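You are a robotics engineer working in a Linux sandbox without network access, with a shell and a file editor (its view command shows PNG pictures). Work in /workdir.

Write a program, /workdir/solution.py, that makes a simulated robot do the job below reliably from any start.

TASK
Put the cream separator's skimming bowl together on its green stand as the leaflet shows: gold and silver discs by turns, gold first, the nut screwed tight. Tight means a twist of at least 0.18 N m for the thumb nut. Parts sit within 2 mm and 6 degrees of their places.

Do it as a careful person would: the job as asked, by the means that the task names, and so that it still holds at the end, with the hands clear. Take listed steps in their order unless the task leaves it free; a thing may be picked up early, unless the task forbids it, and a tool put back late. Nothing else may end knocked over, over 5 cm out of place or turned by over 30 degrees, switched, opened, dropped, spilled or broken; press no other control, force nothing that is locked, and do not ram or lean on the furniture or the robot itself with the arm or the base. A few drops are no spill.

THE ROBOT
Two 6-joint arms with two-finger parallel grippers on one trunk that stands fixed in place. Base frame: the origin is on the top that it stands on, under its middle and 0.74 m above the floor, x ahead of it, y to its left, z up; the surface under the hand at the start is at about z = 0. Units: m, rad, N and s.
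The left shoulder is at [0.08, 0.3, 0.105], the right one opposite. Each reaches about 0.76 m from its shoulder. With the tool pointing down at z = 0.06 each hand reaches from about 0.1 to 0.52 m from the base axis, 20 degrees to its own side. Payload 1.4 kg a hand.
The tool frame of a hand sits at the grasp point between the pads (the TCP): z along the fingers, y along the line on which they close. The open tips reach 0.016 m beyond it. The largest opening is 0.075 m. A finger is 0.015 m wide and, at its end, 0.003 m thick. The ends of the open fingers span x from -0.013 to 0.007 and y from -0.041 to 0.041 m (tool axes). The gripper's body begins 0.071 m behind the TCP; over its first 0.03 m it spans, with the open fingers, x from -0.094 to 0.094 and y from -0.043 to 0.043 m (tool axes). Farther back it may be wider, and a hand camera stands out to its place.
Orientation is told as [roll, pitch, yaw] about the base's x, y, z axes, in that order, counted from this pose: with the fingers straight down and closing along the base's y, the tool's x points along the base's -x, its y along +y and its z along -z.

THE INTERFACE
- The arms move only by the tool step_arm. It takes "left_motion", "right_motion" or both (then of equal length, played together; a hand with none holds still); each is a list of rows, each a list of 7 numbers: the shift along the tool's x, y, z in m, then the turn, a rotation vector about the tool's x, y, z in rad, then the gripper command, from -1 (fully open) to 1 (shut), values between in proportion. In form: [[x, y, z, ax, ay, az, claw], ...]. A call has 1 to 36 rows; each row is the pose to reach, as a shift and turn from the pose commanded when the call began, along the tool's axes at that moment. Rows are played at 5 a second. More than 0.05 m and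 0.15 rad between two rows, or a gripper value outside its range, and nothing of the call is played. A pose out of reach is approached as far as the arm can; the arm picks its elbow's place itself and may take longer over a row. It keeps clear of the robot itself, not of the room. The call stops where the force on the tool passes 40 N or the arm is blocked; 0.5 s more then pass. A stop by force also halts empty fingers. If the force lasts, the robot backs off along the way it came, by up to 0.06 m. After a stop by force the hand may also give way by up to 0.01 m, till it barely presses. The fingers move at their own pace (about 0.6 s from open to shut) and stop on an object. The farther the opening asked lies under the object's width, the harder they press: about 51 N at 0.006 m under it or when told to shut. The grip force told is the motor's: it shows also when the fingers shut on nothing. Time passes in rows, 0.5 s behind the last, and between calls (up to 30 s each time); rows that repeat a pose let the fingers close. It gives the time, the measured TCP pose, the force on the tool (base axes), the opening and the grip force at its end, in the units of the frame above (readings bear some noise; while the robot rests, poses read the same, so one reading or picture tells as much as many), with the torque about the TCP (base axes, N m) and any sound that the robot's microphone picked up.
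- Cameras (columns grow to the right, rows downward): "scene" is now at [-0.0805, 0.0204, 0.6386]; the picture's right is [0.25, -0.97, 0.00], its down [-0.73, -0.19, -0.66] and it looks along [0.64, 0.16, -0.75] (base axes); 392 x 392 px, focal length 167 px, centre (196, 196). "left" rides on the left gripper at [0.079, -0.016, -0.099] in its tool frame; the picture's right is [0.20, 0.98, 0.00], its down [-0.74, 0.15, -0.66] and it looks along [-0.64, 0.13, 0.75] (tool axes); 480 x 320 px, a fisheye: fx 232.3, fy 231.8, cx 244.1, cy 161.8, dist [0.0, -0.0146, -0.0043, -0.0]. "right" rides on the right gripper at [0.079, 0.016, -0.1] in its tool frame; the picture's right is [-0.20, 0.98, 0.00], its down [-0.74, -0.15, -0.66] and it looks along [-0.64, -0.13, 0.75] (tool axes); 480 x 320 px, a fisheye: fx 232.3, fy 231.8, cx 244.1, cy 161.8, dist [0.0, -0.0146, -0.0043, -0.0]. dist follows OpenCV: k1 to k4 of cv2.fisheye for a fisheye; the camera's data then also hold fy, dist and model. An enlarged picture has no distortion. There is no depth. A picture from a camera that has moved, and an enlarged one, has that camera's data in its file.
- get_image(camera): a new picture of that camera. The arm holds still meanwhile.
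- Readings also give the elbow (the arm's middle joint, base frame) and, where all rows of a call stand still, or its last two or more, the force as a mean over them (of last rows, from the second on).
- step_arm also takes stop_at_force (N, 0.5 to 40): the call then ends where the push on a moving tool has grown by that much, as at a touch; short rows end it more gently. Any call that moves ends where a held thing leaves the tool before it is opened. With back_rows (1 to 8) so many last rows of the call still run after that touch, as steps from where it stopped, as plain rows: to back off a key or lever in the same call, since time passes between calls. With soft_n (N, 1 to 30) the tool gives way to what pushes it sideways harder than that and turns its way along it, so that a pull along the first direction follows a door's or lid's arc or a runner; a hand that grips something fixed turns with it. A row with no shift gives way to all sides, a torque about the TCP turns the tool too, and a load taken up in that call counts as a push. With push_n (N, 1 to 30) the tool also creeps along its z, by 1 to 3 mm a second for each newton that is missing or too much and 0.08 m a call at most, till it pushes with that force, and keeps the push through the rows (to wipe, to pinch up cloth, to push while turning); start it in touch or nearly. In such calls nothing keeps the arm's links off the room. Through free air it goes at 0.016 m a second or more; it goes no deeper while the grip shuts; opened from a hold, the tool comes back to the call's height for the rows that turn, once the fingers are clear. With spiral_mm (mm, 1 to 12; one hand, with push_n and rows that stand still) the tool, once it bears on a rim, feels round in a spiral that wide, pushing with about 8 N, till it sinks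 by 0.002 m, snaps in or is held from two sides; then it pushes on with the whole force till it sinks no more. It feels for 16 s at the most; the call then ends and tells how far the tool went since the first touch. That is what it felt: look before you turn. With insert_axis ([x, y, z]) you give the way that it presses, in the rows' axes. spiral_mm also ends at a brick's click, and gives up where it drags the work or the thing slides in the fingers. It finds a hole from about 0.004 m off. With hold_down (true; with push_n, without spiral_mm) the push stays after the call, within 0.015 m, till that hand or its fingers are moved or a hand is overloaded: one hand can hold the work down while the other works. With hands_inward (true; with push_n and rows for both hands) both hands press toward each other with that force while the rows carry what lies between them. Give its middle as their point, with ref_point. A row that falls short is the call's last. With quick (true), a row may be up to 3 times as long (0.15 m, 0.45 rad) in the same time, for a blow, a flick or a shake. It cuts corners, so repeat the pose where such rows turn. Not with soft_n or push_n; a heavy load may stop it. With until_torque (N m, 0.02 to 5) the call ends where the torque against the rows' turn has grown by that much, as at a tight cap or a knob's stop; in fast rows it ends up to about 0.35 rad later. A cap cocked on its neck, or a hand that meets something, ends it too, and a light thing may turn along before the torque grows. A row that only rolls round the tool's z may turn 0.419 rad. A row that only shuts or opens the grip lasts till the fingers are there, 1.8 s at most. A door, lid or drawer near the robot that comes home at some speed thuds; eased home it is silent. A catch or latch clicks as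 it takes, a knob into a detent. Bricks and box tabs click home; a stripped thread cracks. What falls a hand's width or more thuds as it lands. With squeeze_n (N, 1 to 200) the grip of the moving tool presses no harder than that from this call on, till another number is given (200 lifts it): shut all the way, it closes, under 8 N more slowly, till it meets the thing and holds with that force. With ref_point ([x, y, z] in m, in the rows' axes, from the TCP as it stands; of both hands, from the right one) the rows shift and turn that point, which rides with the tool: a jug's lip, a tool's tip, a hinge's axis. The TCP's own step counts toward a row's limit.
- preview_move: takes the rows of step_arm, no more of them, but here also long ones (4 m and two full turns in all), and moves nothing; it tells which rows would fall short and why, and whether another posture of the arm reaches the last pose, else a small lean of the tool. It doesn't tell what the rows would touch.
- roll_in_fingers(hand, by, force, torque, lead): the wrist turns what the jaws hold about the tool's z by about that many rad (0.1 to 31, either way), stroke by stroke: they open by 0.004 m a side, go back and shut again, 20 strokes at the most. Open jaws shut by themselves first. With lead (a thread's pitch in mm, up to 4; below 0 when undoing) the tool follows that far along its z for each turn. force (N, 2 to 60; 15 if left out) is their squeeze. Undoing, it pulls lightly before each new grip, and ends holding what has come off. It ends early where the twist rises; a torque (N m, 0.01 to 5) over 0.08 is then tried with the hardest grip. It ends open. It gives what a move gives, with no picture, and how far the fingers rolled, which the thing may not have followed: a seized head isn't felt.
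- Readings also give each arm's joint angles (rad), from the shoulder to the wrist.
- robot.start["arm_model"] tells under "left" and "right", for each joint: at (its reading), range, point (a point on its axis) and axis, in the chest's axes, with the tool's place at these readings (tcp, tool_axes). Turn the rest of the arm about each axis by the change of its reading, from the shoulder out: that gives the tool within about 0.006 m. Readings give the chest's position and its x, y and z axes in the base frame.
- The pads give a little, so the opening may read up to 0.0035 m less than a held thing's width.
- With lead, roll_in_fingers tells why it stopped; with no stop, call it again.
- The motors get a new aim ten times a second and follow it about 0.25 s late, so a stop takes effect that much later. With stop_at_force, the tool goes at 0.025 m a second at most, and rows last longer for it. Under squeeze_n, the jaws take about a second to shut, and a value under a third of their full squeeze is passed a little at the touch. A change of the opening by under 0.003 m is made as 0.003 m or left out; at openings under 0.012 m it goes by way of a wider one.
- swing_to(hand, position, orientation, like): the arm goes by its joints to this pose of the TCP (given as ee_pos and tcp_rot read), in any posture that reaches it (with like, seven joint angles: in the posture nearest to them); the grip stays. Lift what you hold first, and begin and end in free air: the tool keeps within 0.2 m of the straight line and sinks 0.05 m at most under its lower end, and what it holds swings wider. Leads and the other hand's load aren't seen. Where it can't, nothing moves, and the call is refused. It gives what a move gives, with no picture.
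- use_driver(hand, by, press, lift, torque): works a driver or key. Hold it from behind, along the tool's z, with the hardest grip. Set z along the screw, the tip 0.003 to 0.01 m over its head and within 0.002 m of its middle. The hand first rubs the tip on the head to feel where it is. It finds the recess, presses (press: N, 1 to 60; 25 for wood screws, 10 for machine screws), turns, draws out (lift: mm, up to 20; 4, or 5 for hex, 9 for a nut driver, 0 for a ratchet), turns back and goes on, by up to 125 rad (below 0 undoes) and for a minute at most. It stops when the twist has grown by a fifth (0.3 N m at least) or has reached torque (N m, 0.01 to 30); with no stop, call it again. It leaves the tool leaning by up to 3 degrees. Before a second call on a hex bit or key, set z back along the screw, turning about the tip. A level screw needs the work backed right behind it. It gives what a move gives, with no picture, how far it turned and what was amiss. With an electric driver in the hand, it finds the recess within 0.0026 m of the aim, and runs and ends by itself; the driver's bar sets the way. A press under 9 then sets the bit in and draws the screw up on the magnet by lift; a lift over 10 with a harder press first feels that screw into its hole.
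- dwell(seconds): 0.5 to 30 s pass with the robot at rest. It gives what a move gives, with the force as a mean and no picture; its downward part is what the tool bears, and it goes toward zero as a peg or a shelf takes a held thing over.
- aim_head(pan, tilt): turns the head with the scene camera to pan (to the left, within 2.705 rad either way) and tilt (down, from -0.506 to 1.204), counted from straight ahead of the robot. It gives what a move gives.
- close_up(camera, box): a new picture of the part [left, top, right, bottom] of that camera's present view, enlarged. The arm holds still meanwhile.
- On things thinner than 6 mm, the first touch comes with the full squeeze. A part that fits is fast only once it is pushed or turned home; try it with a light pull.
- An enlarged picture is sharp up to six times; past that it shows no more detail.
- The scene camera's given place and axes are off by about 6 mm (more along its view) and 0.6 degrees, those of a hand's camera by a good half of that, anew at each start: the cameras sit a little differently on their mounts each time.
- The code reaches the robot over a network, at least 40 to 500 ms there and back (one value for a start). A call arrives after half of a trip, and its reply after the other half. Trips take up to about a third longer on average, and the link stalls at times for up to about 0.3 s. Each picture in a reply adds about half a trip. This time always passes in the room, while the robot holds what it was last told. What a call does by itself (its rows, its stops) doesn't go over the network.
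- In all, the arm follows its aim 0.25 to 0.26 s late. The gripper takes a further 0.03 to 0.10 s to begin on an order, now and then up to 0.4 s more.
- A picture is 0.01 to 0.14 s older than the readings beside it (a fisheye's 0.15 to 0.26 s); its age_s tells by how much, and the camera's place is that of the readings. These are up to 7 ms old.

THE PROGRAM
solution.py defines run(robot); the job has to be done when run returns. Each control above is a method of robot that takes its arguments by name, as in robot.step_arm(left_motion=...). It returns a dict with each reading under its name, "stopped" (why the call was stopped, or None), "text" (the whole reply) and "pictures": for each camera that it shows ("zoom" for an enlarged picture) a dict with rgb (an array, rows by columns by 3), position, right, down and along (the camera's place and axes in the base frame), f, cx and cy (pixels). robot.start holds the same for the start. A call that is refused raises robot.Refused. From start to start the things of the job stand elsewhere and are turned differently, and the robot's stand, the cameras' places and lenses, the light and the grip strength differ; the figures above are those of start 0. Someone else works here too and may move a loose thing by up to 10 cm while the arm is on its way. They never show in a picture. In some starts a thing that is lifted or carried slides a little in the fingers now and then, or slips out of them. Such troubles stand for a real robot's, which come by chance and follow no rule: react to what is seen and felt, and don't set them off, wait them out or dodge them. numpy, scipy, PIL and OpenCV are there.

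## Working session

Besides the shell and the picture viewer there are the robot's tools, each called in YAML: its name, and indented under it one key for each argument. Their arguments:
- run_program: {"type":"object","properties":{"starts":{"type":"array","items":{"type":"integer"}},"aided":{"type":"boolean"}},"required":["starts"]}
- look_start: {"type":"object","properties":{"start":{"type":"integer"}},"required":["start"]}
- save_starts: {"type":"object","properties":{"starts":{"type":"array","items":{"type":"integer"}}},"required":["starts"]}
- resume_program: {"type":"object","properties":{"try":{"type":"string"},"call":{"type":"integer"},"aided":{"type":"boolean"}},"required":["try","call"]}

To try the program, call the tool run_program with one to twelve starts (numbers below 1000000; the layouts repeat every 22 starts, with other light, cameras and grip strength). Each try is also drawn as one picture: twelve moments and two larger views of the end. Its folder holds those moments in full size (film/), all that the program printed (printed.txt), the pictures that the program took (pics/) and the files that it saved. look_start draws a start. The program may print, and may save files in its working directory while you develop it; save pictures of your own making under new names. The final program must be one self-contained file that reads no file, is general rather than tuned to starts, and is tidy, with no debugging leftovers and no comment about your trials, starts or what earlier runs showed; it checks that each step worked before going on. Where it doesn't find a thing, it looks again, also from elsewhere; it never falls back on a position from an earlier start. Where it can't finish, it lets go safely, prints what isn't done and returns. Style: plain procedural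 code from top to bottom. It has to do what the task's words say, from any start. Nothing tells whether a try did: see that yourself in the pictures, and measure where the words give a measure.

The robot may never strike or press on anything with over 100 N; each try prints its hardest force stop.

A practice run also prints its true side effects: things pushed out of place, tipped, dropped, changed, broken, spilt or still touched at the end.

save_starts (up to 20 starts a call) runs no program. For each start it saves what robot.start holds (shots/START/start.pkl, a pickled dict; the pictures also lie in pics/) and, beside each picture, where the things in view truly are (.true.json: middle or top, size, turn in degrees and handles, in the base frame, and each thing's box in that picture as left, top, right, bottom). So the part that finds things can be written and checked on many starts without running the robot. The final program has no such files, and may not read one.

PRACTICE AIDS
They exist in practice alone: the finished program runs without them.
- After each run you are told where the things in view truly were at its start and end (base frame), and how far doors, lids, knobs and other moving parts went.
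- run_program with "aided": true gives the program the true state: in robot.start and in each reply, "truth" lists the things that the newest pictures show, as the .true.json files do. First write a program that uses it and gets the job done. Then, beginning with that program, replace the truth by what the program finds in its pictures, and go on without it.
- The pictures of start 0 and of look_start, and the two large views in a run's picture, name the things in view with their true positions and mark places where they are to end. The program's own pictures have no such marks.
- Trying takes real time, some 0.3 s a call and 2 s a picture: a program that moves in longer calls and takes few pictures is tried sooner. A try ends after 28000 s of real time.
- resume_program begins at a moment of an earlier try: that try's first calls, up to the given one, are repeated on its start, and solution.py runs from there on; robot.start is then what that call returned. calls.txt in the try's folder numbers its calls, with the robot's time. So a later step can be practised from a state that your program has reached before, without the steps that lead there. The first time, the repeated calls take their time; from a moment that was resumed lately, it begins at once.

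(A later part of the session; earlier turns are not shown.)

```bash
cd /workdir && cat src/d_look.py src/e_survey.py src/f_plan.py src/g_steps.py
```

```text
# ---------------------------------------------------------------- looking with a hand's camera

def finger_points(width):
    """For each finger and each of its sections, the section's corners in the tool's frame."""
    return np.array([[[(x, side * (width * 500 + out), z) for x in (x0, x1) for out in (0, thick)]
                      for z, x0, x1, thick in FINGER] for side in (-1, 1)]) * 1e-3


def close_up(robot, arm, points, margin):
    """An enlarged picture from the hand's camera that takes in these points."""
    camera, (f, centre) = tool_pose(arm) @ arm["mount"], arm["lens"]
    rays = unit((points - camera[:3, 3]) @ camera[:3, :3])
    pixels = unit(rays[:, :2]) * np.arccos(rays[:, 2:]) * f + centre
    low = np.clip(pixels.min(axis=0) - margin, 0, [440, 280])
    high = np.clip(pixels.max(axis=0) + margin, low + 40, [480, 320])
    picture = robot.close_up(camera=arm["hand"], box=[int(n) for n in (*low, *high)])["pictures"]["zoom"]
    arm["joints"] = joints_for(arm["hand"], camera_pose(picture) @ np.linalg.inv(arm["given_mount"]))
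    if arm["settled"]:
        lag = np.clip(joints_for(arm["hand"], arm["aim"]) - arm["joints"], -0.025, 0.025)
        arm["lag"], arm["settled"] = 0.4 * arm["lag"] + 0.6 * lag, False
    return picture


def look(robot, arm, bodies, margin=12):
    """A view of these bodies, with the fingers masked out."""
    picture = close_up(robot, arm, np.vstack([surface_points(body) for body in bodies]), margin)
    tool = tool_pose(arm)
    view = make_view(picture, tool @ arm["mount"])
    free = np.ones(view["free"].shape, np.uint8)
    for sections in project(view, carried(tool, finger_points(arm["width"]))):
        for pair in zip(sections, sections[1:]):
            hull = cv2.convexHull(np.clip(np.vstack(pair), -5000, 5000).astype(np.int32))
            cv2.fillConvexPoly(free, hull, 0)
    view["free"] = cv2.erode(free, np.ones((7, 7), np.uint8)) > 0
    return view


def find_fingertips(robot, arm):
    """Corrects the camera's place on the hand by where it sees the open fingertips; tells whether it saw them."""
    points, ways = [], []
    for side in (-1, 1):
        tip = FINGERTIP * [1e-3, side * 1e-3, 1e-3] + [0, side * WIDEST / 2, 0]
        for a, b in zip(tip, tip[1:]):
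            count = max(2, int(np.linalg.norm(b - a) / 0.0008))
            points += [a + (b - a) * (k + 0.5) / count for k in range(count)]
            ways += [unit(b - a)] * count
    points, ways = np.array(points), np.array(ways)
    view = make_view(close_up(robot, arm, carried(tool_pose(arm), points), 18), arm["given_mount"])
    fits = []
    for shift in [np.array([x, y, 0]) for x in np.arange(-2, 3) * 0.004 for y in np.arange(-2, 3) * 0.004]:
        for sigma in (8, 5, 2.5, 1.2, 1.2):
            pixels = project(view, points + shift)
            normals = unit(project(view, points + shift + 1e-4 * ways) - pixels)[:, ::-1] * [1, -1]
            offsets, strengths = edge_peaks(view, pixels, normals, int(2.5 * sigma) + 2)
            slopes = pixel_slopes(view, points + shift, normals)
            match = strengths * np.exp(-0.5 * (offsets / sigma) ** 2)
            share = match / (match.sum(axis=1, keepdims=True) + 0.15) / (8 * sigma ** 2)
            info = slopes.T @ (slopes * share.sum(axis=1, keepdims=True)) + np.eye(3) / 0.005 ** 2
            shift = shift + np.linalg.solve(info, slopes.T @ (share * offsets).sum(axis=1) - shift / 0.005 ** 2)
        fits.append((match.max(axis=1).mean(), shift))
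    score, shift = max(fits, key=lambda fit: fit[0])
    trace("tips", arm, view, score=score * 100)  #dev
    if score > 0.65:
        arm["mount"] = shifted(arm["given_mount"], -shift)
    return score > 0.65


def refine_body(view, body, others=(), shift=0.02, tilt=0.15):
    """Fits again from a little higher and lower, as two edges close together are easily mistaken for each other."""
    fits = [fit_body(view, dict(body, foot=body["foot"] + body["axis"] * rise), others, 2.5, shift, tilt)
            for rise in (-0.001, 0, 0.001)]
    return max(fits, key=lambda fit: fit["score"])


def find_body(view, body, others=(), reach=0.01, tilts=(0.0,), tilt=0.15):
    """The best fit of the body within reach of where it is thought to be."""
    fits = []
    for depth in np.linspace(-1, 1, 3 if reach > 0.012 else 1) * 0.012 * (reach > 0.012):
        for lean in [turn([t * np.cos(a), t * np.sin(a), 0]) for t in tilts for a in np.arange(4 if t else 1) * np.pi / 2]:
            guess = dict(body, foot=body["foot"] + unit(body["foot"] - view["eye"]) * depth, axis=lean @ body["axis"])
            fits += [fit_body(view, start, others, 8.0, tilt=tilt) for start in likely_shifts(view, guess, others, reach, 2)]
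    return refine_body(view, max(fits, key=lambda fit: fit["score"], default=body), others, tilt=tilt)


def learn_offsets(arm, body, known):
    """Corrects the joints' readings by a sighting of a thing that stands still, and gives the thing's new pose.

    known holds the thing's place as the head saw it, and its height if it stands upright on something."""
    hand, seen = arm["hand"], moved(np.linalg.inv(tool_pose(arm)), body)
    arm["sightings"].append((arm["joints"], seen, known))

    def misfit(offsets):
        errors, places = [offsets / 0.03], {}
        for joints, sighting, thing in arm["sightings"][-30:]:
            world = moved(pose_at(hand, joints + offsets), sighting)
            places.setdefault(thing[:2], []).append(world["foot"][:2])
            if thing[2] is not None:
                errors += [world["axis"][:2] / 0.012, [(world["foot"][2] - thing[2]) / 0.001]]
        for place, found in places.items():
            errors += [(found - np.mean(found, axis=0)).ravel() / 0.001, (np.mean(found, axis=0) - place) / 0.008]
        return np.concatenate(errors)

    arm["offsets"] = least_squares(misfit, arm["offsets"], loss="soft_l1", f_scale=2.0, x_scale=0.03, max_nfev=6).x
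    return moved(tool_pose(arm), seen)


# ---------------------------------------------------------------- surveying the table

TABLE_MIDDLE = np.array([0.33, 0.0, 0.0])
SURVEY_FOCUS = 750.0


def head_view(robot, target):
    """Three close-ups from the head, side by side about the target, joined into one view."""
    first = robot.start["pictures"]["scene"]
    way = target - first["position"]
    robot.aim_head(pan=float(np.arctan2(way[1], way[0])), tilt=float(min(1.2, np.arctan2(-way[2], np.hypot(way[0], way[1])))))
    half, u, v = int(0.26 * first["f"]), int(first["cx"]), int(first["cy"])
    centre = np.round(np.array([3 * half, half]) * SURVEY_FOCUS / first["f"]) - 4
    rgb = np.zeros((int(2 * centre[1]), int(2 * centre[0]), 3), np.uint8)
    for left in (u - 3 * half, u - half, u + half):
        tile = robot.close_up(camera="scene", box=[left - 1, v - half, left + 2 * half + 1, v + half])["pictures"]["zoom"]
        scale = SURVEY_FOCUS / tile["f"]
        shift = centre - 0.5 - scale * (np.array([tile["cx"], tile["cy"]]) - 0.5)
        cv2.warpAffine(tile["rgb"], np.c_[np.eye(2) * scale, shift], rgb.shape[1::-1], rgb, cv2.INTER_LINEAR, cv2.BORDER_TRANSPARENT)
    return make_view({"rgb": rgb, "f": SURVEY_FOCUS, "cx": centre[0], "cy": centre[1]}, camera_pose(tile))


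# ---------------------------------------------------------------- planning grips

# How each kind of part is gripped: its width there, the opening to come down with, the top of the gripped band, the
# heights that the fingertips may take (the best first), how far its middle lies aside of the fingers, the tool's leans
# in degrees, and the squeeze. The ring is pinched by its wall, leaning far so that the inner finger passes the spindle.
LEANS = (10, 15, 20, 25, 30, 35, 40, 45, 50)
GRIPS = {
    "ring": {"width": 0.0047, "opening": 0.02, "band": 0.005, "tips": (0.0005,), "aside": (-0.02965, 0.02965),
             "leans": (40, 45), "squeeze": 15},
    "distributor": {"width": 0.021, "opening": 0.042, "band": 0.05, "tips": (0.018, 0.03), "aside": (0,),
                    "leans": LEANS, "squeeze": 25},
    "disc": {"width": 0.054, "opening": 0.065, "band": 0.0015, "tips": (-0.005, -0.003, -0.0015, 0.0), "aside": (0,),
             "leans": LEANS, "squeeze": 20},
    "divider": {"width": 0.027, "opening": 0.045, "band": 0.028, "tips": (0.016,), "aside": (0,),
                "leans": LEANS, "squeeze": 20},
    "hood": {"width": 0.063, "opening": 0.075, "band": 0.036, "tips": (0.014, 0.022), "aside": (0,),
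             "leans": LEANS, "squeeze": 30},
    "nut": {"width": 0.0294, "opening": 0.045, "band": 0.012, "tips": (0.003,), "aside": (0,),
            "leans": LEANS, "squeeze": 20},
}
OVER_SPINDLE = SPINDLE_TOP + 0.009


def hand_points(opening, width):
    """Points on the fingers, open and closed, on the gripper's body and on its camera, in the tool's frame."""
    fingers = finger_points(opening)
    points = [fingers.reshape(-1, 3), (fingers[:, :, :2] + fingers[:, :, 2:]).reshape(-1, 3) / 2,
              finger_points(width)[:, :2].reshape(-1, 3)]
    points.append([(x, y, z) for x in (-0.09, -0.04, 0.012) for y in (-0.045, 0, 0.045) for z in (-0.071, -0.13)])
    points.append([(x, y, z) for x in (0.06, 0.08, 0.098) for y in (-0.033, -0.011, 0.011, 0.033) for z in (-0.085, -0.12)])
    return np.vstack(points)


def solid(points):
    """The planes that bound these points."""
    return np.unique(ConvexHull(points).equations.round(5), axis=0)


def block_points(block):
    """The corners of a block that stands on the table."""
    corners = np.array([(x, y, z) for x in (-0.5, 0.5) for y in (-0.5, 0.5) for z in (-1, 1)]) * block["size"]
    return corners @ turn_about(2, block["yaw"]).T + [*block["middle"], 0]


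def ground_solid(block):
    """A surface that the fingertips may touch but not enter: touching it counts as being well clear."""
    planes = solid(block_points(block))
    top = planes[:, 2] > 0.5
    planes[top] = 3 * planes[top] + [0, 0, 0, 0.004]
    return planes[planes[:, 2] > -0.5]


def obstacles_near(scene, place, part=None):
    """What the hand has to keep clear of around this place."""
    near = [thing for thing in scene["parts"] + scene["pegs"]
            if thing is not part and np.linalg.norm(thing["foot"][:2] - place[:2]) < 0.19]
    solids = [np.array([[0, 0, 3, 0.004]])] + [ground_solid(block) for block in scene["blocks"]]
    solids += [solid(surface_points(thing)) for thing in near] + scene["walls"]
    if np.linalg.norm(scene["stand"]["foot"][:2] - place[:2]) > 0.02:
        solids.append(solid(surface_points(scene["stand"])))
    return solids


def clearance(solids, points):
    """How far the points of each pose stay from the nearest solid."""
    return np.min([(points @ planes[:, :3].T + planes[:, 3]).max(axis=-1).min(axis=-1) for planes in solids], axis=0)


def grip_pose(part, grip):
    """The tool's pose for a grip: its yaw about the part's axis, its lean, the fingertips' height and side."""
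    yaw, lean, tips, aside = grip
    depth = GRIPS[part["kind"]]["band"] - tips
    ahead = min(0.004, depth * (1 / np.tan(lean) - np.tan(lean)) / 2)
    frame = frame_about(part["axis"], [np.cos(yaw), np.sin(yaw), 0])
    axes = frame @ tool_axes(0, lean)
    return make_pose(part["foot"] + frame @ [-ahead, -aside, tips] - axes @ CORNER, axes)


def placing_pose(held, stand, yaw, height):
    """The tool's pose that has the held part in line with the spindle, with its foot at this height."""
    forward = -np.cross([0, 1, 0], held["axis"])
    axes = frame_about(stand["axis"], [np.cos(yaw), np.sin(yaw), 0]) @ frame_about(held["axis"], -forward).T
    return make_pose(stand["foot"] + stand["axis"] * height - axes @ held["foot"], axes)


def outward_yaw(arm, place):
    return np.arctan2(place[1] - 0.3 * SIDE[arm["hand"]], place[0] - 0.06)


def plan_placing(arm, scene, held, lowest):
    """The best yaw to put a held part on with, and how good it is; below zero where there is none."""
    stand, grip = scene["stand"], GRIPS[held["kind"]]
    outward = outward_yaw(arm, stand["foot"])
    yaws = outward + np.radians(np.arange(-45, 46, 15))
    room = np.array([min(joint_room(arm, placing_pose(held, stand, yaw, height)) for height in (OVER_SPINDLE + 0.007, lowest))
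                     for yaw in yaws])
    points = hand_points(grip["opening"], grip["width"])
    clear = clearance(obstacles_near(scene, stand["foot"], held.get("source")),
                      np.array([carried(placing_pose(held, stand, yaw, lowest), points) for yaw in yaws]))
    merit = np.minimum(np.minimum((room - 0.03) / 0.1, (clear - 0.003) / 0.008), 1)
    merit += np.clip(room, 0, 0.5) - 0.05 * np.abs(yaws - outward)
    return yaws[merit.argmax()], merit.max()


def plan_grip(arm, scene, part, lowest, last=None):
    """The best grip of this hand that also serves to put the part on, and how good it is."""
    rules, outward = GRIPS[part["kind"]], outward_yaw(arm, part["foot"])
    grips, merits, poses = [], [], []
    for lean, aside in itertools.product(np.radians(rules["leans"]), rules["aside"]):
        held = moved(np.linalg.inv(grip_pose(part, (outward, lean, rules["tips"][0], aside))), dict(part, source=part))
        placing = plan_placing(arm, scene, held, lowest)[1]
        for yaw in outward + np.radians(np.arange(-100, 101, 10)) if placing > 0 else ():
            pose = grip_pose(part, (yaw, lean, rules["tips"][0], aside))
            room = min(joint_room(arm, pose), joint_room(arm, shifted(pose, 0.05 * UP)))
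            change = abs(yaw - outward) if last is None else abs(yaw - last[0]) + abs(lean - last[1]) + 20 * abs(aside - last[3])
            for rank, tips in enumerate(rules["tips"] if room > 0.04 else ()):
                grips.append((yaw, lean, tips, aside))
                poses.append(grip_pose(part, grips[-1]))
                merits.append(placing + min(room / 0.15, 1) - lean * (1 if aside == 0 else -1) - 0.15 * change - 0.2 * rank)
    if not grips:
        return None, -np.inf
    points = hand_points(rules["opening"], rules["width"])
    clear = clearance(obstacles_near(scene, part["foot"], part), np.array([carried(pose, points) for pose in poses]))
    merits = merits + np.minimum(clear - 0.004, 0) / 0.002
    return grips[merits.argmax()], merits.max()


# ---------------------------------------------------------------- taking a part and putting it on

TRAVEL_HEIGHT = 0.15


def raised(arm, pose, height=TRAVEL_HEIGHT):
    """The pose lifted to this height, leaning outward as far as it takes to reach it."""
    across = unit(np.cross(pose[:3, 3] - [0.06, 0.3 * SIDE[arm["hand"]], 0], UP))
    for lean in np.arange(0, 1, 0.03):
        high = make_pose([*pose[:2, 3], max(height, pose[2, 3])], turn(across * lean) @ pose[:3, :3])
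        if joint_room(arm, high) > 0.04:
            break
    return high


def travel(robot, arm, goal, height=TRAVEL_HEIGHT):
    """Goes to the goal over the top of everything on the table."""
    here, arm["lag"] = tool_pose(arm), USUAL_LAG
    poses = [raised(arm, here, height)] if here[2, 3] < height - 0.01 else []
    poses += [raised(arm, goal, height)] if goal[2, 3] < height - 0.01 else []
    return settle_at(robot, arm, goal, poses)


def rest_pose(hand):
    return make_pose([0.24, 0.5 * SIDE[hand], 0.2], tool_axes(0.85 * SIDE[hand], 0.2))


def height_of(kind):
    return max(z for _, z, _ in PROFILES[kind]) * 1e-3


def assembly(scene):
    """The stand with what shows of the parts that are on it, as one body."""
    placed, gap = scene["placed"], [(np.nan, np.nan, 0)]
    shown = placed[-1:] + [(kind, z) for kind, z in placed[:-1] if kind == "distributor" and placed[-1][0] != "hood"]
    shape = list(PROFILES["stand"])
    for kind, height in shown:
        shape += gap + [(r, z + height * 1e3, weight) for r, z, weight in PROFILES[kind]]
    discs = [height * 1e3 for kind, height in placed if kind in ("disc", "divider")]
    if len(discs) > 1 and placed[-1][0] != "hood":
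        shape += gap + [(0, discs[0], 0), (26.9, discs[0], 0), (26.9, discs[-1], 0), (0, discs[-1], 0)]
    return dict(scene["stand"], shape=shape)


def resting(part):
    """The part at the height of the surface that it evidently rests on."""
    low = part["foot"][2] - GRIPS[part["kind"]]["width"] / 2 * np.sin(tilt_of(part)) * (tilt_of(part) > 0.06)
    levels = np.array([0, BOARD_TOP, 0.017 if part["kind"] == "ring" else 0.018])
    level = levels[np.abs(levels - low).argmin()]
    return dict(part, foot=part["foot"] + UP * (level - low), axis=part["axis"] if tilt_of(part) > 0.06 else UP)


def sight_part(robot, arm, scene, part, guess, reach):
    """Finds the part with the hand's camera; gives its pose, or None if it is not there."""
    view = look(robot, arm, [guess], 12 + reach * 1500)
    others = [dict(other, foot=other["foot"] + guess["foot"] - part["foot"]) for other in scene["parts"]
              if other is not part and np.linalg.norm(other["foot"] - part["foot"]) < 0.1]
    found = find_body(view, guess, others, reach, (0, 0.2) if reach > 0.012 else (0,))
    trace("sight", arm, view, [found], guess=guess)  #dev
    if found["score"] < 0.5:
        return None
    upright = tilt_of(part) < 0.03
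    return learn_offsets(arm, found, (*part["foot"][:2], part["foot"][2] if upright else None))


def take(robot, arm, scene, part, grip):
    """Grips the part and lifts it; gives its pose in the tool's frame, or None."""
    rules = GRIPS[part["kind"]]
    rise = max(0.045, height_of(part["kind"]) + 0.018 - grip[2])
    arm["opening"] = rules["opening"]
    travel(robot, arm, shifted(grip_pose(part, grip), UP * rise))
    found = sight_part(robot, arm, scene, part, part, 0.025)
    if found is None:
        return None
    above = shifted(grip_pose(found, grip), UP * rise)
    near = shifted(grip_pose(found, grip), UP * 0.012)
    settle_at(robot, arm, near, [above] + upright_line(above, near, 0.02)[:-1])
    for _ in range(3):
        found = sight_part(robot, arm, scene, part, found, 0.006)
        if found is None:
            return None
        goal = grip_pose(found, grip)
        miss = (goal - tool_pose(arm))[:2, 3]
        trace("miss", arm, miss=miss * 1e3)  #dev
        if np.linalg.norm(miss) < 0.002:
            break
        settle_at(robot, arm, shifted(goal, UP * 0.012))
    goal = shifted(goal, -UP * 0.003 * (grip[2] > -0.004 and part["kind"] == "disc"))
    move(robot, arm, upright_line(tool_pose(arm), goal, 0.006))
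    trace("down", arm, err=step_between(goal, tool_pose(arm)) * 1e3)  #dev
    snap(robot, arm, [found], "down")  #dev
    set_fingers(robot, arm, 0.0, squeeze_n=rules["squeeze"])
    trace("shut", arm)  #dev
    snap(robot, arm, [found], "shut")  #dev
    if abs(arm["width"] - rules["width"]) > 0.004:
        return None
    here = tool_pose(arm)
    if not move(robot, arm, upright_line(here, shifted(here, UP * 0.04), 0.012)):
        return None
    snap(robot, arm, [moved(tool_pose(arm) @ np.linalg.inv(here), found)], "lifted")  #dev
    held = dict(moved(np.linalg.inv(here), found), source=part)
    return dict(held, foot=held["foot"] * [1, 0, 1] + [0, grip[3], 0])


def sight_both(robot, arm, scene, held, stand, reach):
    """Finds the held part and the stand in one picture; gives both, or None for what is not seen."""
    part = moved(tool_pose(arm), held)
    view = look(robot, arm, [part, stand], 6 + reach * 700)
    part = find_body(view, moved(tool_pose(arm), held), [stand], 0.006)
    found = find_body(view, stand, [part], reach, tilt=0.05)
    trace("both", arm, view, [part, found], guess=stand)  #dev
    held = moved(np.linalg.inv(tool_pose(arm)), part) if part["score"] > 0.4 else None
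    if found["score"] < 0.4:
        return held, None
    return held, learn_offsets(arm, found, (*scene["stand"]["foot"][:2], 0.0))


def lower(robot, arm, goal, stride=0.007):
    """Goes straight down to the goal; where the part bears on an edge, feels round for the way in."""
    move(robot, arm, upright_line(tool_pose(arm), goal, stride))
    trace("lowered", arm, err=(tool_pose(arm) - goal)[:3, 3] * 1e3)  #dev
    for radius in (0.003, 0.006):
        if tool_pose(arm)[2, 3] > goal[2, 3] + 0.005:
            move(robot, arm, circle_round(goal, radius))
            trace("wiggled", arm, err=(tool_pose(arm) - goal)[:3, 3] * 1e3)  #dev
    return tool_pose(arm)[2, 3] < goal[2, 3] + 0.005


def circle_round(pose, radius):
    return [shifted(pose, radius * np.array([np.cos(a), np.sin(a), 0])) for a in np.linspace(0, 2 * np.pi, 9)] + [pose]


def line_up(robot, arm, scene, held, yaw, height, tolerance):
    """Brings the held part in line with the spindle at this height; gives its pose in the tool, or None."""
    hole = FITS[held["kind"]]["hole"]
    for _ in range(6):
        stand = dict(assembly(scene), foot=arm["stand"]["foot"])
        held, stand = sight_both(robot, arm, scene, held, stand, 0.008 if "score" in arm["stand"] else 0.025)
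        if held is None or stand is None:
            return None
        part, meeting = moved(tool_pose(arm), held), min(height + hole, SPINDLE_TOP)
        arm["stand"] = dict(stand, foot=stand["foot"] + (stand["axis"] - UP) * meeting, axis=UP)
        miss = part["foot"] + (part["axis"] - UP) * hole - arm["stand"]["foot"]
        trace("line up", arm, miss=miss * 1e3, tilt=np.degrees(part["axis"][:2]), foot=held["foot"] * 1e3)  #dev
        if np.linalg.norm(miss[:2]) < tolerance and tilt_of(part) < 0.035:
            break
        settle_at(robot, arm, placing_pose(held, arm["stand"], yaw, height))
    return held


# How each kind of part goes on: the heights at which it is lined up, each with the miss allowed there, the height of
# its hole, the height by which that is threaded, and how far over its seat it is let go.
FITS = {
    "ring": {"stops": ((OVER_SPINDLE, 0.006), (0.053, 0.001)), "hole": 0.0, "threaded": None, "drop": 0.006},
    "distributor": {"stops": ((OVER_SPINDLE, 0.0015),), "hole": 0.013, "threaded": 0.098, "drop": 0.005},
    "disc": {"stops": ((OVER_SPINDLE, 0.005), (0.094, 0.0018)), "hole": 0.014, "threaded": None, "drop": 0.009},
    "divider": {"stops": ((OVER_SPINDLE, 0.005), (0.096, 0.0015)), "hole": 0.014, "threaded": None, "drop": 0.003},
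    "hood": {"stops": ((OVER_SPINDLE, 0.004), (0.085, 0.0012)), "hole": 0.06, "threaded": None, "drop": 0.0},
    "nut": {"stops": ((OVER_SPINDLE - 0.002, 0.0012),), "hole": 0.0, "threaded": None, "drop": 0.0},
}


def bring(robot, arm, scene, held, yaw):
    """Carries the held part to the spindle and lines it up; gives its pose in the tool, or None."""
    arm.setdefault("stand", scene["stand"])
    for number, (height, tolerance) in enumerate(FITS[held["kind"]]["stops"]):
        goal = placing_pose(held, arm["stand"], yaw, height)
        if number == 0:
            travel(robot, arm, goal, goal[2, 3])
        else:
            settle_at(robot, arm, goal, upright_line(tool_pose(arm), goal, 0.012)[:-1])
        held = line_up(robot, arm, scene, held, yaw, height, tolerance)
        if held is None:
            return None
    return held


def put_on(robot, arm, scene, held, seat):
    """Lowers the held part onto its seat and lets it go."""
    kind, rules = held["kind"], FITS[held["kind"]]
    yaw, _ = plan_placing(arm, scene, held, seat + rules["drop"])
    held = bring(robot, arm, scene, held, yaw)
    if held is None:
        return False
    if rules["threaded"]:
        lower(robot, arm, placing_pose(held, arm["stand"], yaw, rules["threaded"]), 0.005)
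    lower(robot, arm, placing_pose(held, arm["stand"], yaw, seat + rules["drop"]))
    snap(robot, arm, [moved(tool_pose(arm), held), assembly(scene) | {"foot": arm["stand"]["foot"]}], "lowered")  #dev
    set_fingers(robot, arm, min(WIDEST, GRIPS[kind]["width"] + 0.01))
    here = tool_pose(arm)
    move(robot, arm, upright_line(here, shifted(here, UP * 0.04), 0.015))
    return True


def seat_error(robot, arm, scene, kind, seat):
    """Looks at the part on the stand; gives how far it is from its seat, and its tilt."""
    stand = dict(assembly(scene), foot=arm["stand"]["foot"])
    part = make_body(kind, stand["foot"] + UP * seat)
    view = look(robot, arm, [stand, part], 12)
    both = find_body(view, dict(assembly(dict(scene, placed=scene["placed"] + [(kind, seat)])), foot=stand["foot"]), (), 0.008, tilt=0.05)
    stand = refine_body(view, dict(stand, foot=both["foot"], axis=both["axis"]), [dict(part, foot=both["foot"] + both["axis"] * seat)], 0.002, 0.02)
    part = refine_body(view, dict(part, foot=both["foot"] + both["axis"] * seat, axis=both["axis"]), [stand])
    error = part["foot"] - stand["foot"] - stand["axis"] * seat
    trace("seated", arm, view, [part, stand], both=both["score"] * 100, error=error * 1e3, tilt=np.degrees(part["axis"] - stand["axis"])[:2])  #dev
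    return error
```

```bash
cd /workdir && cat devtools.py build.py show.py lg.sh tmp/sol013.py
```

```text
import json,glob,pickle,time
import numpy as np, cv2
import core
from core import *
KIND={'plain disc':'disc','studded disc':'disc','dividing disc':'divider','distributor':'distributor','bowl hood':'hood','thumb nut':'nut','rubber ring':'ring','bowl stand':'stand'}
def truth_of(s):
    T={}
    for f in glob.glob(f'/workdir/shots/{s}/pics/*.true.json'):
        j=json.load(open(f));j=j['things'] if isinstance(j,dict) else j
        for o in j: T[(o['name'],tuple(o['centre']))]=o
    return list(T.values())
PEGS={'disc board':[(x,y) for x in(-.09,0,.09) for y in(-.045,.045)],'hood board':[(x,.086) for x in(-.09,0,.09)]}
def scene_from_truth(T):
    S=dict(parts=[],pegs=[],blocks=[],walls=[])
    for o in T:
        if o['name'] in PEGS:
            a=np.radians(o['yaw']+90);R=turn_about(2,a);c=np.array([*o['centre'][:2],BOARD_TOP])
            S['blocks'].append(dict(middle=c[:2],yaw=a,size=np.array([o['size'][1],o['size'][0],BOARD_TOP])))
            S['pegs']+=[make_body('peg',c+R@[*p,0]) for p in PEGS[o['name']]]
            if o['name']=='hood board':
                for y in(-.016,.008): S['blocks'].append(dict(middle=(c+R@[-.09,y,0])[:2],yaw=a,size=np.array([.085,.006,.017])))
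    boards=[b for b in S['blocks'] if b['size'][0]>.2]
    for o in T:
        if o['name']=='bowl stand':
            S['stand']=make_body('stand',[*o['centre'][:2],0]);S['blocks'].append(dict(middle=np.array(o['centre'][:2]),yaw=np.radians(o['yaw']),size=np.array([.15,.11,.01])))
        elif o['name'] in KIND:
            k=KIND[o['name']];H=max(p[1] for p in PROFILES[k])*1e-3;c=np.array(o['centre']);ax=UP
            if o['tilt']>2:
                best=None
                for b in boards:
                    R=turn_about(2,b['yaw'])[:2,:2];l=(c[:2]-b['middle'])@R;e=np.abs(l)-b['size'][:2]/2
                    d=np.sign(l)*(np.maximum(e,0) if (e>0).all() else (e==e.max()))
                    if best is None or abs(e.max())<best[0]: best=abs(e.max()),unit(R@d)
                t=np.radians(o['tilt']);ax=np.array([*(best[1]*np.sin(t)),np.cos(t)])
            b=make_body(k,c-ax*H/2,ax);b['colour']={'plain disc':'silver','studded disc':'gold'}.get(o['name']);b['name']=o['name']
            low=b['foot'][2]-PROFILES[k][1][0]*1e-3*np.sin(tilt_of(b));lv=np.array([0,.008,.017 if k=='ring' else .018])
            b['foot'][2]+=lv[np.abs(lv-low).argmin()]-low
            S['parts'].append(b)
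    return S
def draw(view,bodies,scale=2):
    im=cv2.resize(view["rgb"],None,fx=scale,fy=scale,interpolation=cv2.INTER_CUBIC)
    for b in bodies:
        for u in edges_in_view(view,b,[o for o in bodies if o is not b],2.5)[1]:
            cv2.circle(im,tuple(int(round(x)) for x in ((u+.5)*scale-.5)*16),16,(0,255,255),-1,cv2.LINE_AA,4)
    cv2.putText(im,' '.join('%.2f'%b.get('score',0) for b in bodies),(5,30),0,1.1,(255,0,255),3)
    return im
def montage(ims,cols,path,size=None):
    size=size or max(i.shape[0] for i in ims)
    ims=[cv2.resize(i,(size,size),interpolation=cv2.INTER_AREA) for i in ims]
    ims+=[ims[0]*0]*(-len(ims)%cols)
    cv2.imwrite(path,np.vstack([np.hstack(ims[k:k+cols]) for k in range(0,len(ims),cols)])[...,::-1])

class Spy:
    """logs every call"""
    def __init__(s,robot):
        s.r=robot;s.start=robot.start;s.Refused=robot.Refused;s.calls=[];s.views=[];s.n=0;s.last=robot.start;s.truth=robot.start.get('truth');s.pic=None
        s.f=open('log.txt','w');core.trace=s.trace;core.snap=s.snap;core.keep=s.keep;s.t0=time.process_time()
    def __getattr__(s,name):
        def call(**k):
            r=getattr(s.r,name)(**k);s.n+=1
            s.calls.append((name,k,{a:b for a,b in r.items() if a!='pictures'}))
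            if 'clock' in r and name!='close_up': s.last=r
            if r.get('truth'): s.truth=r['truth']
            if r.get('stopped'): s.say('STOPPED',r['stopped'])
            if 'out of reach' in r['text'] and name!='preview_move': s.say('REACH',[l for l in r['text'].splitlines() if 'out of reach' in l])
            extra=[l for l in r['text'].splitlines() if not l.startswith(('clock','left','right','chest','head','pictures','truth','zoom')) and l.strip()]
            if extra and name!='close_up': s.say('TEXT',' | '.join(extra)[:300])
            return r
        return call
    def say(s,*a): print(f"[{s.n} {s.last.get('clock')}]",*a,file=s.f,flush=True)
    def trace(s,tag,arm=None,view=None,bodies=(),guess=None,**k):
        o=[tag]
        if arm:
            h=arm['hand'];o+=[h[0].upper()]
            if view is None:
                o+=['w%.1f g%.0f'%(arm['width']*1e3,arm['force']),'F',s.last.get(h+'_contact_force'),'lag',np.round((arm['aim']-pose_at(h,arm['joints']))[:3,3]*1e3,1)]
        for b in bodies: o+=[b['kind'],'%.2f'%b.get('score',0)]
        if guess is not None: o+=['d',np.round((bodies[-1]['foot']-guess['foot'])*1e3,1),'ax',np.round(np.degrees(bodies[-1]['axis'][:2]),1)]
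        for a,b in k.items(): o+=[a,np.round(b,1) if not isinstance(b,str) else b]
        if view is not None:
            o.insert(0,f'v{len(s.views)}')
            s.views.append(dict(tag=tag,n=s.n,view={a:view[a] for a in('rgb','f','centre','eye','axes')},bodies=[{a:c for a,c in b.items() if a not in('source','info')} for b in bodies],guess=guess,truth=s.truth,arm=arm and {a:arm[a] for a in('hand','joints','offsets','mount','aim','width')}))
        s.say(*o)
    def snap(s,robot,arm,bodies,tag):
        if getattr(s,'snaps',True): s.trace(tag,arm,look(robot,arm,bodies),bodies)
    def keep(s,state):
        pickle.dump(state,open(f'state{s.n}.pkl','wb'));s.say('STATE')
    def save(s):
        s.say('cpu',round(time.process_time()-s.t0,1))
        pickle.dump(dict(calls=s.calls,views=s.views),open('log.pkl','wb'))
def review(e):
    v=e['view'];w=make_view(dict(rgb=v['rgb'],f=v['f'],cx=v['centre'][0]+.5,cy=v['centre'][1]+.5),make_pose(v['eye'],v['axes']));return w
def which_layout(robot):
    p=[o['centre'][:2] for o in robot.start['truth'] if o['name']=='bowl stand'][0]
    return min(range(20),key=lambda s:np.linalg.norm(np.array([o['centre'][:2] for o in truth_of(s) if o['name']=='bowl stand'][0])-p))
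import glob,sys
src=''.join(open(f).read() for f in sorted(glob.glob('/workdir/src/[a-z]_*.py')))
open('/workdir/core.py','w').write(src)
open('/workdir/final.py','w').write(''.join(l for l in src.splitlines(True) if not l.rstrip().endswith('#dev')))
# show.py run_dir idx-spec [cols size plain]
import sys; from devtools import *
L=pickle.load(open(glob.glob(f'runs/{sys.argv[1]}*')[0]+'/log.pkl','rb'))['views'];idx=[]
for p in sys.argv[2].split(','):
    a=p.split('-');idx+=list(range(int(a[0]),min(len(L),int(a[-1])+1)))
cols=int(sys.argv[3]) if len(sys.argv)>3 else 5;size=int(sys.argv[4]) if len(sys.argv)>4 else 320
ims=[]
for i in idx:
    e=L[i];im=draw(review(e),[] if len(sys.argv)>5 else e['bodies']);cv2.putText(im,f"{i} {e['tag']}",(5,im.shape[0]-15),0,1.3,(255,255,0),3);ims.append(im)
montage(ims,cols,'tmp/a.png',size)
#!/bin/bash
# lg.sh run [grep pattern]
grep -v -E "STATE|TEXT stopped" runs/$1*/log.txt | grep -E "${2:-.}" | sed -E 's/ F \[[^]]*\]//; s/  +/ /g; s/\[ /[/g; s/ \]/]/g' | cut -c1-${3:-170}
import sys; sys.path.insert(0,'/workdir')
from devtools import *
import traceback
def tr(robot,arm,tag):
    t={o['name']:o for o in robot.truth};n=t.get('thumb nut',{});s=t.get('bowl stand',{});h=arm['hand']
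    robot.say(tag,'nut',n.get('foot_top_z'),n.get('yaw'),n.get('tilt'),'stand',s.get('centre'),s.get('yaw'),'w%.1f'%(arm['width']*1e3),'T',robot.last[h+'_wrist_torque'],'lag',np.round((arm['aim']-pose_at(h,arm['joints']))[:3,3]*1e3,1),'yaw%.0f'%np.degrees(np.arctan2(-tool_pose(arm)[0,1],tool_pose(arm)[1,1])))
def screw(robot,arm,S,held):
    yaw,_=plan_placing(arm,S,held,.108)
    held=bring(robot,arm,S,held,yaw);up=arm['stand']
    move(robot,arm,upright_line(tool_pose(arm),placing_pose(held,up,yaw,.112),.005))
    ys=[y for y in yaw+np.radians(np.arange(-80,81,5)) if min(joint_room(arm,placing_pose(held,up,y,h)) for h in(.12,.106))>.12]
    robot.say('range',np.degrees([ys[0],yaw,ys[-1]]))
    def arc(a,b,h): return [placing_pose(held,up,y,h) for y in np.linspace(a,b,int(abs(a-b)/.13)+2)[1:]]
    h=.118;start=yaw
    for k in range(45):
        ok=move(robot,arm,arc(start,ys[0],h-(.005 if k==0 else .001)),.048,until_torque=.15)
        if k%4==0 or not ok:
            stand=dict(assembly(S),foot=up['foot']);nut=make_body('nut',up['foot']+UP*h)
            view=look(robot,arm,[stand,nut]);nut=find_body(view,nut,[stand],.008);stand=find_body(view,stand,[nut],.008,tilt=.05)
            rel=nut['foot']-stand['foot'];h=rel@stand['axis'];robot.trace('nut',arm,view,[nut,stand],h=h*1e3,off=(rel-stand['axis']*h)*1e3)
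        tr(robot,arm,f'stroke {k}')
        if not ok: break
        set_fingers(robot,arm,.042)
        move(robot,arm,arc(ys[0],ys[-1],h),.048)
        set_fingers(robot,arm,0.,squeeze_n=12);start=ys[-1]
    robot.keep((S,arm,held,ys,h))
def body(robot):
    s=which_layout(robot);S=scene_from_truth(truth_of(s));S['placed']=[]
    arms={h:make_arm(robot,h) for h in SIDE}
    for h,a in arms.items():
        if s in(2,7):
            move(robot,a,[make_pose([.25,.25*SIDE[h],.17],tool_axes(0,.1))]*2)
            robot.say(h,find_fingertips(robot,a),np.round((a['mount']-a['given_mount'])[:3,3]*1e3,1))
        move(robot,a,[raised(a,tool_pose(a),.17),rest_pose(h),rest_pose(h)])
        m=a['mount'];robot.say(h,'rest',find_fingertips(robot,a),np.round((a['mount']-a['given_mount'])[:3,3]*1e3,1));a['mount']=m
    robot.trace('pano',None,head_view(robot,TABLE_MIDDLE))
    if s not in(2,7): return
    robot.snaps=False
    P=lambda k:[p for p in S['parts'] if p['kind']==k]
    G=[p for p in P('disc') if p['colour']=='gold'];V=[p for p in P('disc') if p['colour']=='silver']
    todo=P('ring')+P('hood')+P('nut') if s==2 else P('ring')+P('distributor')+[p for q in zip(G,V) for p in q]+P('divider')+P('hood')
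    last=None;z=.044
    for p in todo:
        k=p['kind'];seat={'ring':.036,'distributor':.041,'disc':z,'divider':z,'hood':.041,'nut':.108}[k]
        r=[(plan_grip(a,S,p,seat+FITS[k]['drop']),a) for a in arms.values()];(g,m),a=max(r,key=lambda x:x[0][1])
        if last is not None and last is not a: travel(robot,last,rest_pose(last['hand']))
        last=a;robot.say('PART',k,p['colour'],np.round(p['foot'],3),round(np.degrees(tilt_of(p))),a['hand'],np.round(np.degrees(g[:2])),g[2:],round(m,2));robot.keep((S,arms))
        held=take(robot,a,S,p,g)
        if held is not None and k=='nut': screw(robot,a,S,held)
        elif held is not None and put_on(robot,a,S,held,seat):
            seat_error(robot,a,S,k,seat)
            S['parts']=[q for q in S['parts'] if q is not p];S['placed'].append((k,seat));z+=.00365*(k=='disc')
            robot.say('truth',[(o['name'],o['centre'],o['tilt'],o.get('foot_top_z')) for o in robot.truth if o['name'] in(p['name'],'bowl stand') and np.linalg.norm(np.array(o['centre'][:2])-S['stand']['foot'][:2])<.03][-3:],np.round(np.degrees(a['offsets']),1))
        else:
            robot.say('FAILED');set_fingers(robot,a,.075)
    robot.keep((S,arms))
def run(robot):
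    spy=Spy(robot)
    try: body(spy)
    except Exception: spy.say(traceback.format_exc())
    spy.save()
```

```bash
cd /workdir && ./lg.sh 013_start7 "PART|FAILED|shut|down|STOP|miss" 200 | head -70; python -c "
import pickle
s=pickle.load(open('runs/013_start2/state148.pkl','rb'));print(type(s),len(s),s[1].keys())
"; ls runs/013_start2/state*; tail -30 runs/013_start2/log.txt | cut -c1-220
```

```text
[12 11.3] PART ring None [0.265 -0.175 0.017] 0 left [-67. 45.] (0.0005, 0.02965) 3.29
[16 21.4] miss L w20.2 g0 lag [0.7 -2.6 -2.] miss [0.8 -1.1]
[17 22.9] down L w20.2 g0 lag [0.9 -0.9 -2.6] err [-1.6 -1.1 -0.1 1.7 -5.5 0.5]
[18 25.0] shut L w2.9 g17 lag [-0.4 1. -3.]
[21 30.2] line up L w2.9 g18 lag [2.7 -1.9 2.5] miss [-8.5 -1.2 134.1] tilt [0.9 -0.6] foot [10.3 26.4 12.2]
[23 32.0] line up L w2.9 g18 lag [1.6 -2.3 0.7] miss [-2.1 0.4 132.1] tilt [-0.5 0.1] foot [11.4 25.3 10.6]
[25 35.0] line up L w2.9 g17 lag [2.4 -1.1 0.9] miss [6.7 0.8 53.5] tilt [0.1 0.8] foot [8.6 28.5 14.7]
[27 36.7] line up L w2.9 g18 lag [0.9 -1.3 0.1] miss [1.9 -0.8 53.8] tilt [-0.3 0.1] foot [8.4 28.8 15.2]
[29 38.5] line up L w2.9 g18 lag [0.9 -1.7 1.3] miss [0.9 0.4 51.7] tilt [0.1 0.2] foot [8.3 29. 15.4]
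[34 47.9] PART distributor None [0.462 -0.174 0.008] 0 right [17. 35.] (0.018, 0) 1.89
[38 54.8] miss R w42.1 g0 lag [0.4 0.9 0.4] miss [-2.7 0.7]
[40 56.5] miss R w42.1 g0 lag [0.2 0.7 0.1] miss [-1. 0.]
[41 58.0] down R w42.1 g0 lag [1.1 0.7 -0.4] err [0. 0.2 -1. 2.7 -0.9 0.8]
[42 59.8] shut R w20.2 g22 lag [0.3 -1. -0.5]
[45 64.8] line up R w20.2 g22 lag [1.4 2.3 3.1] miss [2.9 -3.8 125.3] tilt [0.1 1.] foot [13.7 -0.3 33.1]
[47 66.6] line up R w20.2 g22 lag [2. 3.3 5.6] miss [-0.7 -1.7 126.1] tilt [0.2 0.7] foot [13.7 -0.3 33.1]
[49 68.4] line up R w20.2 g21 lag [1.5 3.2 5.5] miss [0.4 -0.3 128.7] tilt [0.3 0.1] foot [13.8 -0.3 33.]
[55 82.5] PART disc gold [0.227 0.363 0.007] 14 left [-9. 30.] (-0.003, 0) 1.69
[59 87.1] miss L w64.8 g0 lag [0.2 -0.5 0.1] miss [-4.4 -5.3]
[61 88.0] miss L w64.8 g0 lag [0.5 -0.1 0.1] miss [-8.3 -9.4]
[63 88.9] miss L w64.8 g0 lag [0.5 -0.1 0.1] miss [-8.4 -9.4]
[65 90.6] down L w64.8 g0 lag [0. 0. 0.] err [-31.4 9.6 -25.3 -31.2 -22.6 11.3]
[66 95.2] shut L w0.0 g16 lag [-0.3 0.4 0.2]
[66 95.2] FAILED
[67 96.4] PART disc silver [0.368 0.258 0.018] 0 left [-8. 25.] (-0.005, 0) 2.06
[71 99.3] miss L w65.2 g0 lag [0.4 0.1 0.3] miss [137.2 -112.8]
[73 100.3] miss L w65.2 g0 lag [0.3 0.1 0.3] miss [137.1 -113.2]
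[75 101.2] miss L w65.2 g0 lag [0.4 0.1 0.3] miss [137. -113.6]
[77 102.9] down L w65.2 g0 lag [0. 0. 0.] err [117.1 94.6 -107.2 30.5 -334.2 31.]
[78 107.5] shut L w0.0 g8 lag [-1. 1.8 -0.7]
[78 107.5] FAILED
[79 108.7] PART disc gold [0.458 0.264 0.018] 0 left [-5. 25.] (-0.005, 0) 2.06
[83 114.0] miss L w66.2 g0 lag [1.2 -2.6 -1.7] miss [2.9 1.6]
[85 115.8] miss L w66.2 g0 lag [1.7 -1.5 -0.8] miss [0.6 0.4]
[86 117.1] down L w66.2 g0 lag [1. -1.9 -1.5] err [-0.6 0.3 -0.5 0.3 3.4 -6.6]
[87 118.9] shut L w53.3 g17 lag [-0.5 -1.9 -1.7]
[90 123.2] line up L w53.3 g17 lag [-0.3 -2.6 -1.2] miss [6.1 -2. 132.3] tilt [0.6 0.4] foot [1.3 -0.1 13.4]
[92 125.0] line up L w53.3 g17 lag [0.3 -2.6 0.8] miss [-0.5 0.2 128.2] tilt [0.2 0.] foot [1.3 -0.1 13.4]
[94 127.2] line up L w53.3 g17 lag [-0.3 -4.4 -0.4] miss [0.4 2.1 94.7] tilt [-0.3 -0.3] foot [1.1 0.1 13.6]
[96 129.0] line up L w53.3 g17 lag [0.1 -4.4 -0.2] miss [-0.2 0.5 94.5] tilt [-0.2 0.5] foot [1.1 -0. 13.6]
[100 133.7] PART disc silver [0.284 0.189 0.005] 10 left [-86. 25.] (-0.005, 0) 1.91
[104 140.8] miss L w64.1 g0 lag [0.5 -2.4 -0.5] miss [0.3 -1.]
[105 142.2] down L w64.1 g0 lag [0.6 -2.7 -0.8] err [0.7 -0.1 -0.2 2.5 -4.3 -3.2]
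[106 143.9] shut L w52.6 g16 lag [0.2 -1.2 -1.]
[109 149.3] line up L w52.6 g16 lag [1.1 -3.1 -1.3] miss [2.1 0.5 131.9] tilt [0.1 0.5] foot [-0.7 -0.1 13.8]
[111 151.7] line up L w52.6 g16 lag [0.6 -4.4 0.1] miss [0.7 2.1 93.1] tilt [0.3 0.3] foot [-0.9 -0.1 14.]
[113 153.5] line up L w52.6 g16 lag [1.1 -3.1 1.] miss [-0.6 -0.3 92.4] tilt [0.1 0.] foot [-0.8 -0.2 13.9]
[117 159.0] PART disc gold [0.22 -0.03 0.004] 9 left [-84. 30.] (-0.003, 0) 1.72
[121 165.7] miss L w63.7 g0 lag [-1.1 -4.3 -2.1] miss [0.2 -2.]
[122 167.2] down L w63.7 g0 lag [0.7 -2.9 -5.2] err [-2.8 -1.9 -3.2 11.1 -5.6 0.3]
[123 169.0] shut L w52.9 g16 lag [1.2 0. -4.8]
[126 174.3] line up L w52.9 g16 lag [0.7 -4.8 -0.3] miss [4. 1.4 130.1] tilt [-0.2 -0.7] foot [2.3 -0. 16.1]
[128 176.7] line up L w52.9 g16 lag [1.1 -3.3 -0.6] miss [-0. 1. 94.5] tilt [-0.3 0.4] foot [2.1 -0. 16.1]
[132 181.1] PART disc silver [0.452 0.354 0.018] 0 left [8. 25.] (-0.005, 0) 2.06
[136 187.6] miss L w64.1 g0 lag [2.3 -2. -0.1] miss [0.7 -1.6]
[137 189.2] down L w64.1 g0 lag [1.5 -1.1 -1.3] err [-1.2 -0.3 -1.1 2.7 2.7 2.5]
[138 190.7] shut L w51.5 g17 lag [0.5 -1.7 -0.8]
[141 195.9] line up L w51.5 g17 lag [0.7 -3.8 -2.3] miss [1.2 0.4 133.6] tilt [-0.2 0.5] foot [0.5 -0.1 13.6]
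[143 198.3] line up L w51.5 g17 lag [1.4 -3.4 -0.4] miss [0.1 0.6 92.9] tilt [0.4 0.3] foot [0.5 -0.1 13.7]
[147 202.6] PART disc gold [0.362 0.348 0.018] 0 left [9. 25.] (-0.005, 0) 2.06
[151 209.5] miss L w63.7 g0 lag [3.2 -0.9 -0.2] miss [1. 0.5]
[152 211.1] down L w63.7 g0 lag [1.3 -1.3 -0.3] err [-1.5 -0.1 0.4 2.5 -5. -2.]
[153 212.7] shut L w52.9 g16 lag [0.7 -1.4 0.5]
[156 217.7] line up L w52.9 g16 lag [0.5 -4. -2.8] miss [2.5 1.4 133.8] tilt [-0.1 1.] foot [0.1 -0.1 12.2]
[158 220.1] line up L w52.9 g16 lag [0.1 -2.3 -1.6] miss [1. 0.2 94.2] tilt [-0.5 0.2] foot [-0.2 0. 12.3]
[162 224.3] PART disc silver [0.319 -0.122 0.008] 0 left [-78. 20.] (0.0, 0) 1.11
[166 230.8] miss L w64.1 g0 lag [-0.8 -2.7 -2.1] miss [-0.5 -0.8]
[167 232.6] down L w64.1 g0 lag [-1.4 -1.9 -4.4] err [-1.8 0.8 -3.1 0.1 -8.4 0.5]
[168 234.1] shut L w52.2 g17 lag [-0.8 -1. -5.1]
[169 236.5] STOPPED stopped in row 4 (left hand): the held thing left the tool; the commanded pose is now the measured one
<class 'tuple'> 2 dict_keys(['left', 'right'])
runs/013_start2/state12.pkl
runs/013_start2/state148.pkl
runs/013_start2/state32.pkl
runs/013_start2/state49.pkl
[67 108.4] stroke 1 nut [0.118, 0.132] -37.0 0 stand [0.403, 0.051, 0.061] 101.0 w29.4 T [0.2, 0.01, 0.08] lag [0.9 2.5 0.6] yaw-9
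[71 119.8] stroke 2 nut [0.117, 0.131] -144.0 0 stand [0.403, 0.051, 0.061] 101.0 w28.7 T [-0.01, 0.14, 0.09] lag [-0.2  3.2 -2.1] yaw-9
[75 130.7] stroke 3 nut [0.117, 0.131] 106.0 0 stand [0.403, 0.051, 0.061] 101.0 w29.3 T [0.16, -0.03, 0.03] lag [0.9 2.4 0.8] yaw-9
[80 143.1] v23 nut R nut 0.85 stand 0.78 h 116.7 off [-1.3  0.9  0. ]
[80 143.1] stroke 4 nut [0.116, 0.13] -1.0 0 stand [0.403, 0.051, 0.061] 101.0 w29.3 T [0.11, 0.01, 0.1] lag [ 0.7  2.6 -1.1] yaw-9
[84 154.8] stroke 5 nut [0.115, 0.13] -112.0 0 stand [0.403, 0.051, 0.061] 101.0 w28.7 T [-0.1, 0.11, 0.05] lag [ 1.   2.9 -0.9] yaw-9
[88 166.0] stroke 6 nut [0.115, 0.129] 139.0 0 stand [0.403, 0.051, 0.061] 101.0 w29.4 T [0.05, 0.02, 0.1] lag [ 0.9  2.5 -1.1] yaw-9
[92 177.9] stroke 7 nut [0.114, 0.129] 36.0 0 stand [0.403, 0.051, 0.061] 101.0 w28.7 T [0.05, 0.03, 0.03] lag [ 0.4  2.9 -1.1] yaw-10
[97 189.3] v24 nut R nut 0.84 stand 0.78 h 114.4 off [-0.8  0.7  0. ]
[97 189.3] stroke 8 nut [0.114, 0.128] -74.0 0 stand [0.403, 0.051, 0.061] 101.0 w29.1 T [0.09, 0.02, 0.07] lag [ 0.   2.8 -2.2] yaw-9
[101 201.4] stroke 9 nut [0.113, 0.127] 178.0 0 stand [0.403, 0.051, 0.061] 101.0 w29.3 T [0.04, 0.05, 0.1] lag [1.2 2.7 0.2] yaw-9
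[105 214.0] stroke 10 nut [0.113, 0.127] 67.0 0 stand [0.403, 0.051, 0.061] 101.0 w28.9 T [0.14, 0.01, 0.06] lag [-0.5  2.7 -2.4] yaw-10
[109 226.4] stroke 11 nut [0.112, 0.126] -43.0 0 stand [0.403, 0.051, 0.061] 101.0 w29.3 T [-0.01, 0.04, 0.07] lag [ 0.3  3.  -2.6] yaw-9
[114 239.1] v25 nut R nut 0.81 stand 0.78 h 112.3 off [-0.8  0.8  0. ]
[114 239.1] stroke 12 nut [0.112, 0.126] -144.0 0 stand [0.403, 0.051, 0.061] 101.0 w28.9 T [0.1, 0.02, 0.1] lag [-0.4  3.  -1.4] yaw-9
[118 250.2] stroke 13 nut [0.111, 0.125] 107.0 0 stand [0.403, 0.051, 0.061] 101.0 w29.3 T [0.15, -0.07, 0.04] lag [ 0.6  2.7 -1.1] yaw-9
[122 262.1] stroke 14 nut [0.111, 0.125] 0.0 0 stand [0.403, 0.051, 0.061] 101.0 w29.1 T [0.09, 0.02, 0.09] lag [ 1.   2.5 -2.5] yaw-9
[126 273.1] stroke 15 nut [0.11, 0.124] -111.0 0 stand [0.403, 0.051, 0.061] 101.0 w28.9 T [0.06, 0.02, 0.08] lag [ 0.6  2.6 -2.1] yaw-9
[131 285.7] v26 nut R nut 0.83 stand 0.77 h 110.3 off [-1.1  0.9  0. ]
[131 285.7] stroke 16 nut [0.11, 0.124] 139.0 0 stand [0.403, 0.051, 0.061] 101.0 w29.3 T [0.2, -0.03, 0.06] lag [ 0.9  2.5 -1.6] yaw-9
[135 298.2] stroke 17 nut [0.109, 0.123] 36.0 0 stand [0.403, 0.051, 0.061] 101.0 w28.7 T [0.09, 0.02, 0.08] lag [ 0.1  2.9 -2.1] yaw-9
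[139 309.6] stroke 18 nut [0.109, 0.123] -75.0 0 stand [0.403, 0.051, 0.061] 101.0 w29.3 T [-0.08, 0.05, -0.07] lag [ 0.3  2.7 -1.6] yaw-10
[143 322.1] stroke 19 nut [0.108, 0.122] 178.0 0 stand [0.403, 0.051, 0.061] 101.0 w29.3 T [0.12, 0.0, 0.05] lag [ 1.   2.6 -0.7] yaw-9
[147 332.6] STOPPED stopped in row 8 (right hand): the torque grew by the amount asked; the commanded pose is now the measured one
[147 332.6] TEXT stopped in row 8 (right hand): the torque grew by the amount asked; the commanded pose is now the measured one
[148 332.6] v27 nut R nut 0.85 stand 0.79 h 108.8 off [-1.2 -0.9 -0. ]
[148 332.6] stroke 20 nut [0.108, 0.122] 133.0 0 stand [0.403, 0.051, 0.061] 101.0 w29.1 T [0.07, 0.0, -0.08] lag [-0.6 -0.4  0.1] yaw53
[148 332.6] STATE
[148 332.6] STATE
[148 332.6] cpu 5.0
```

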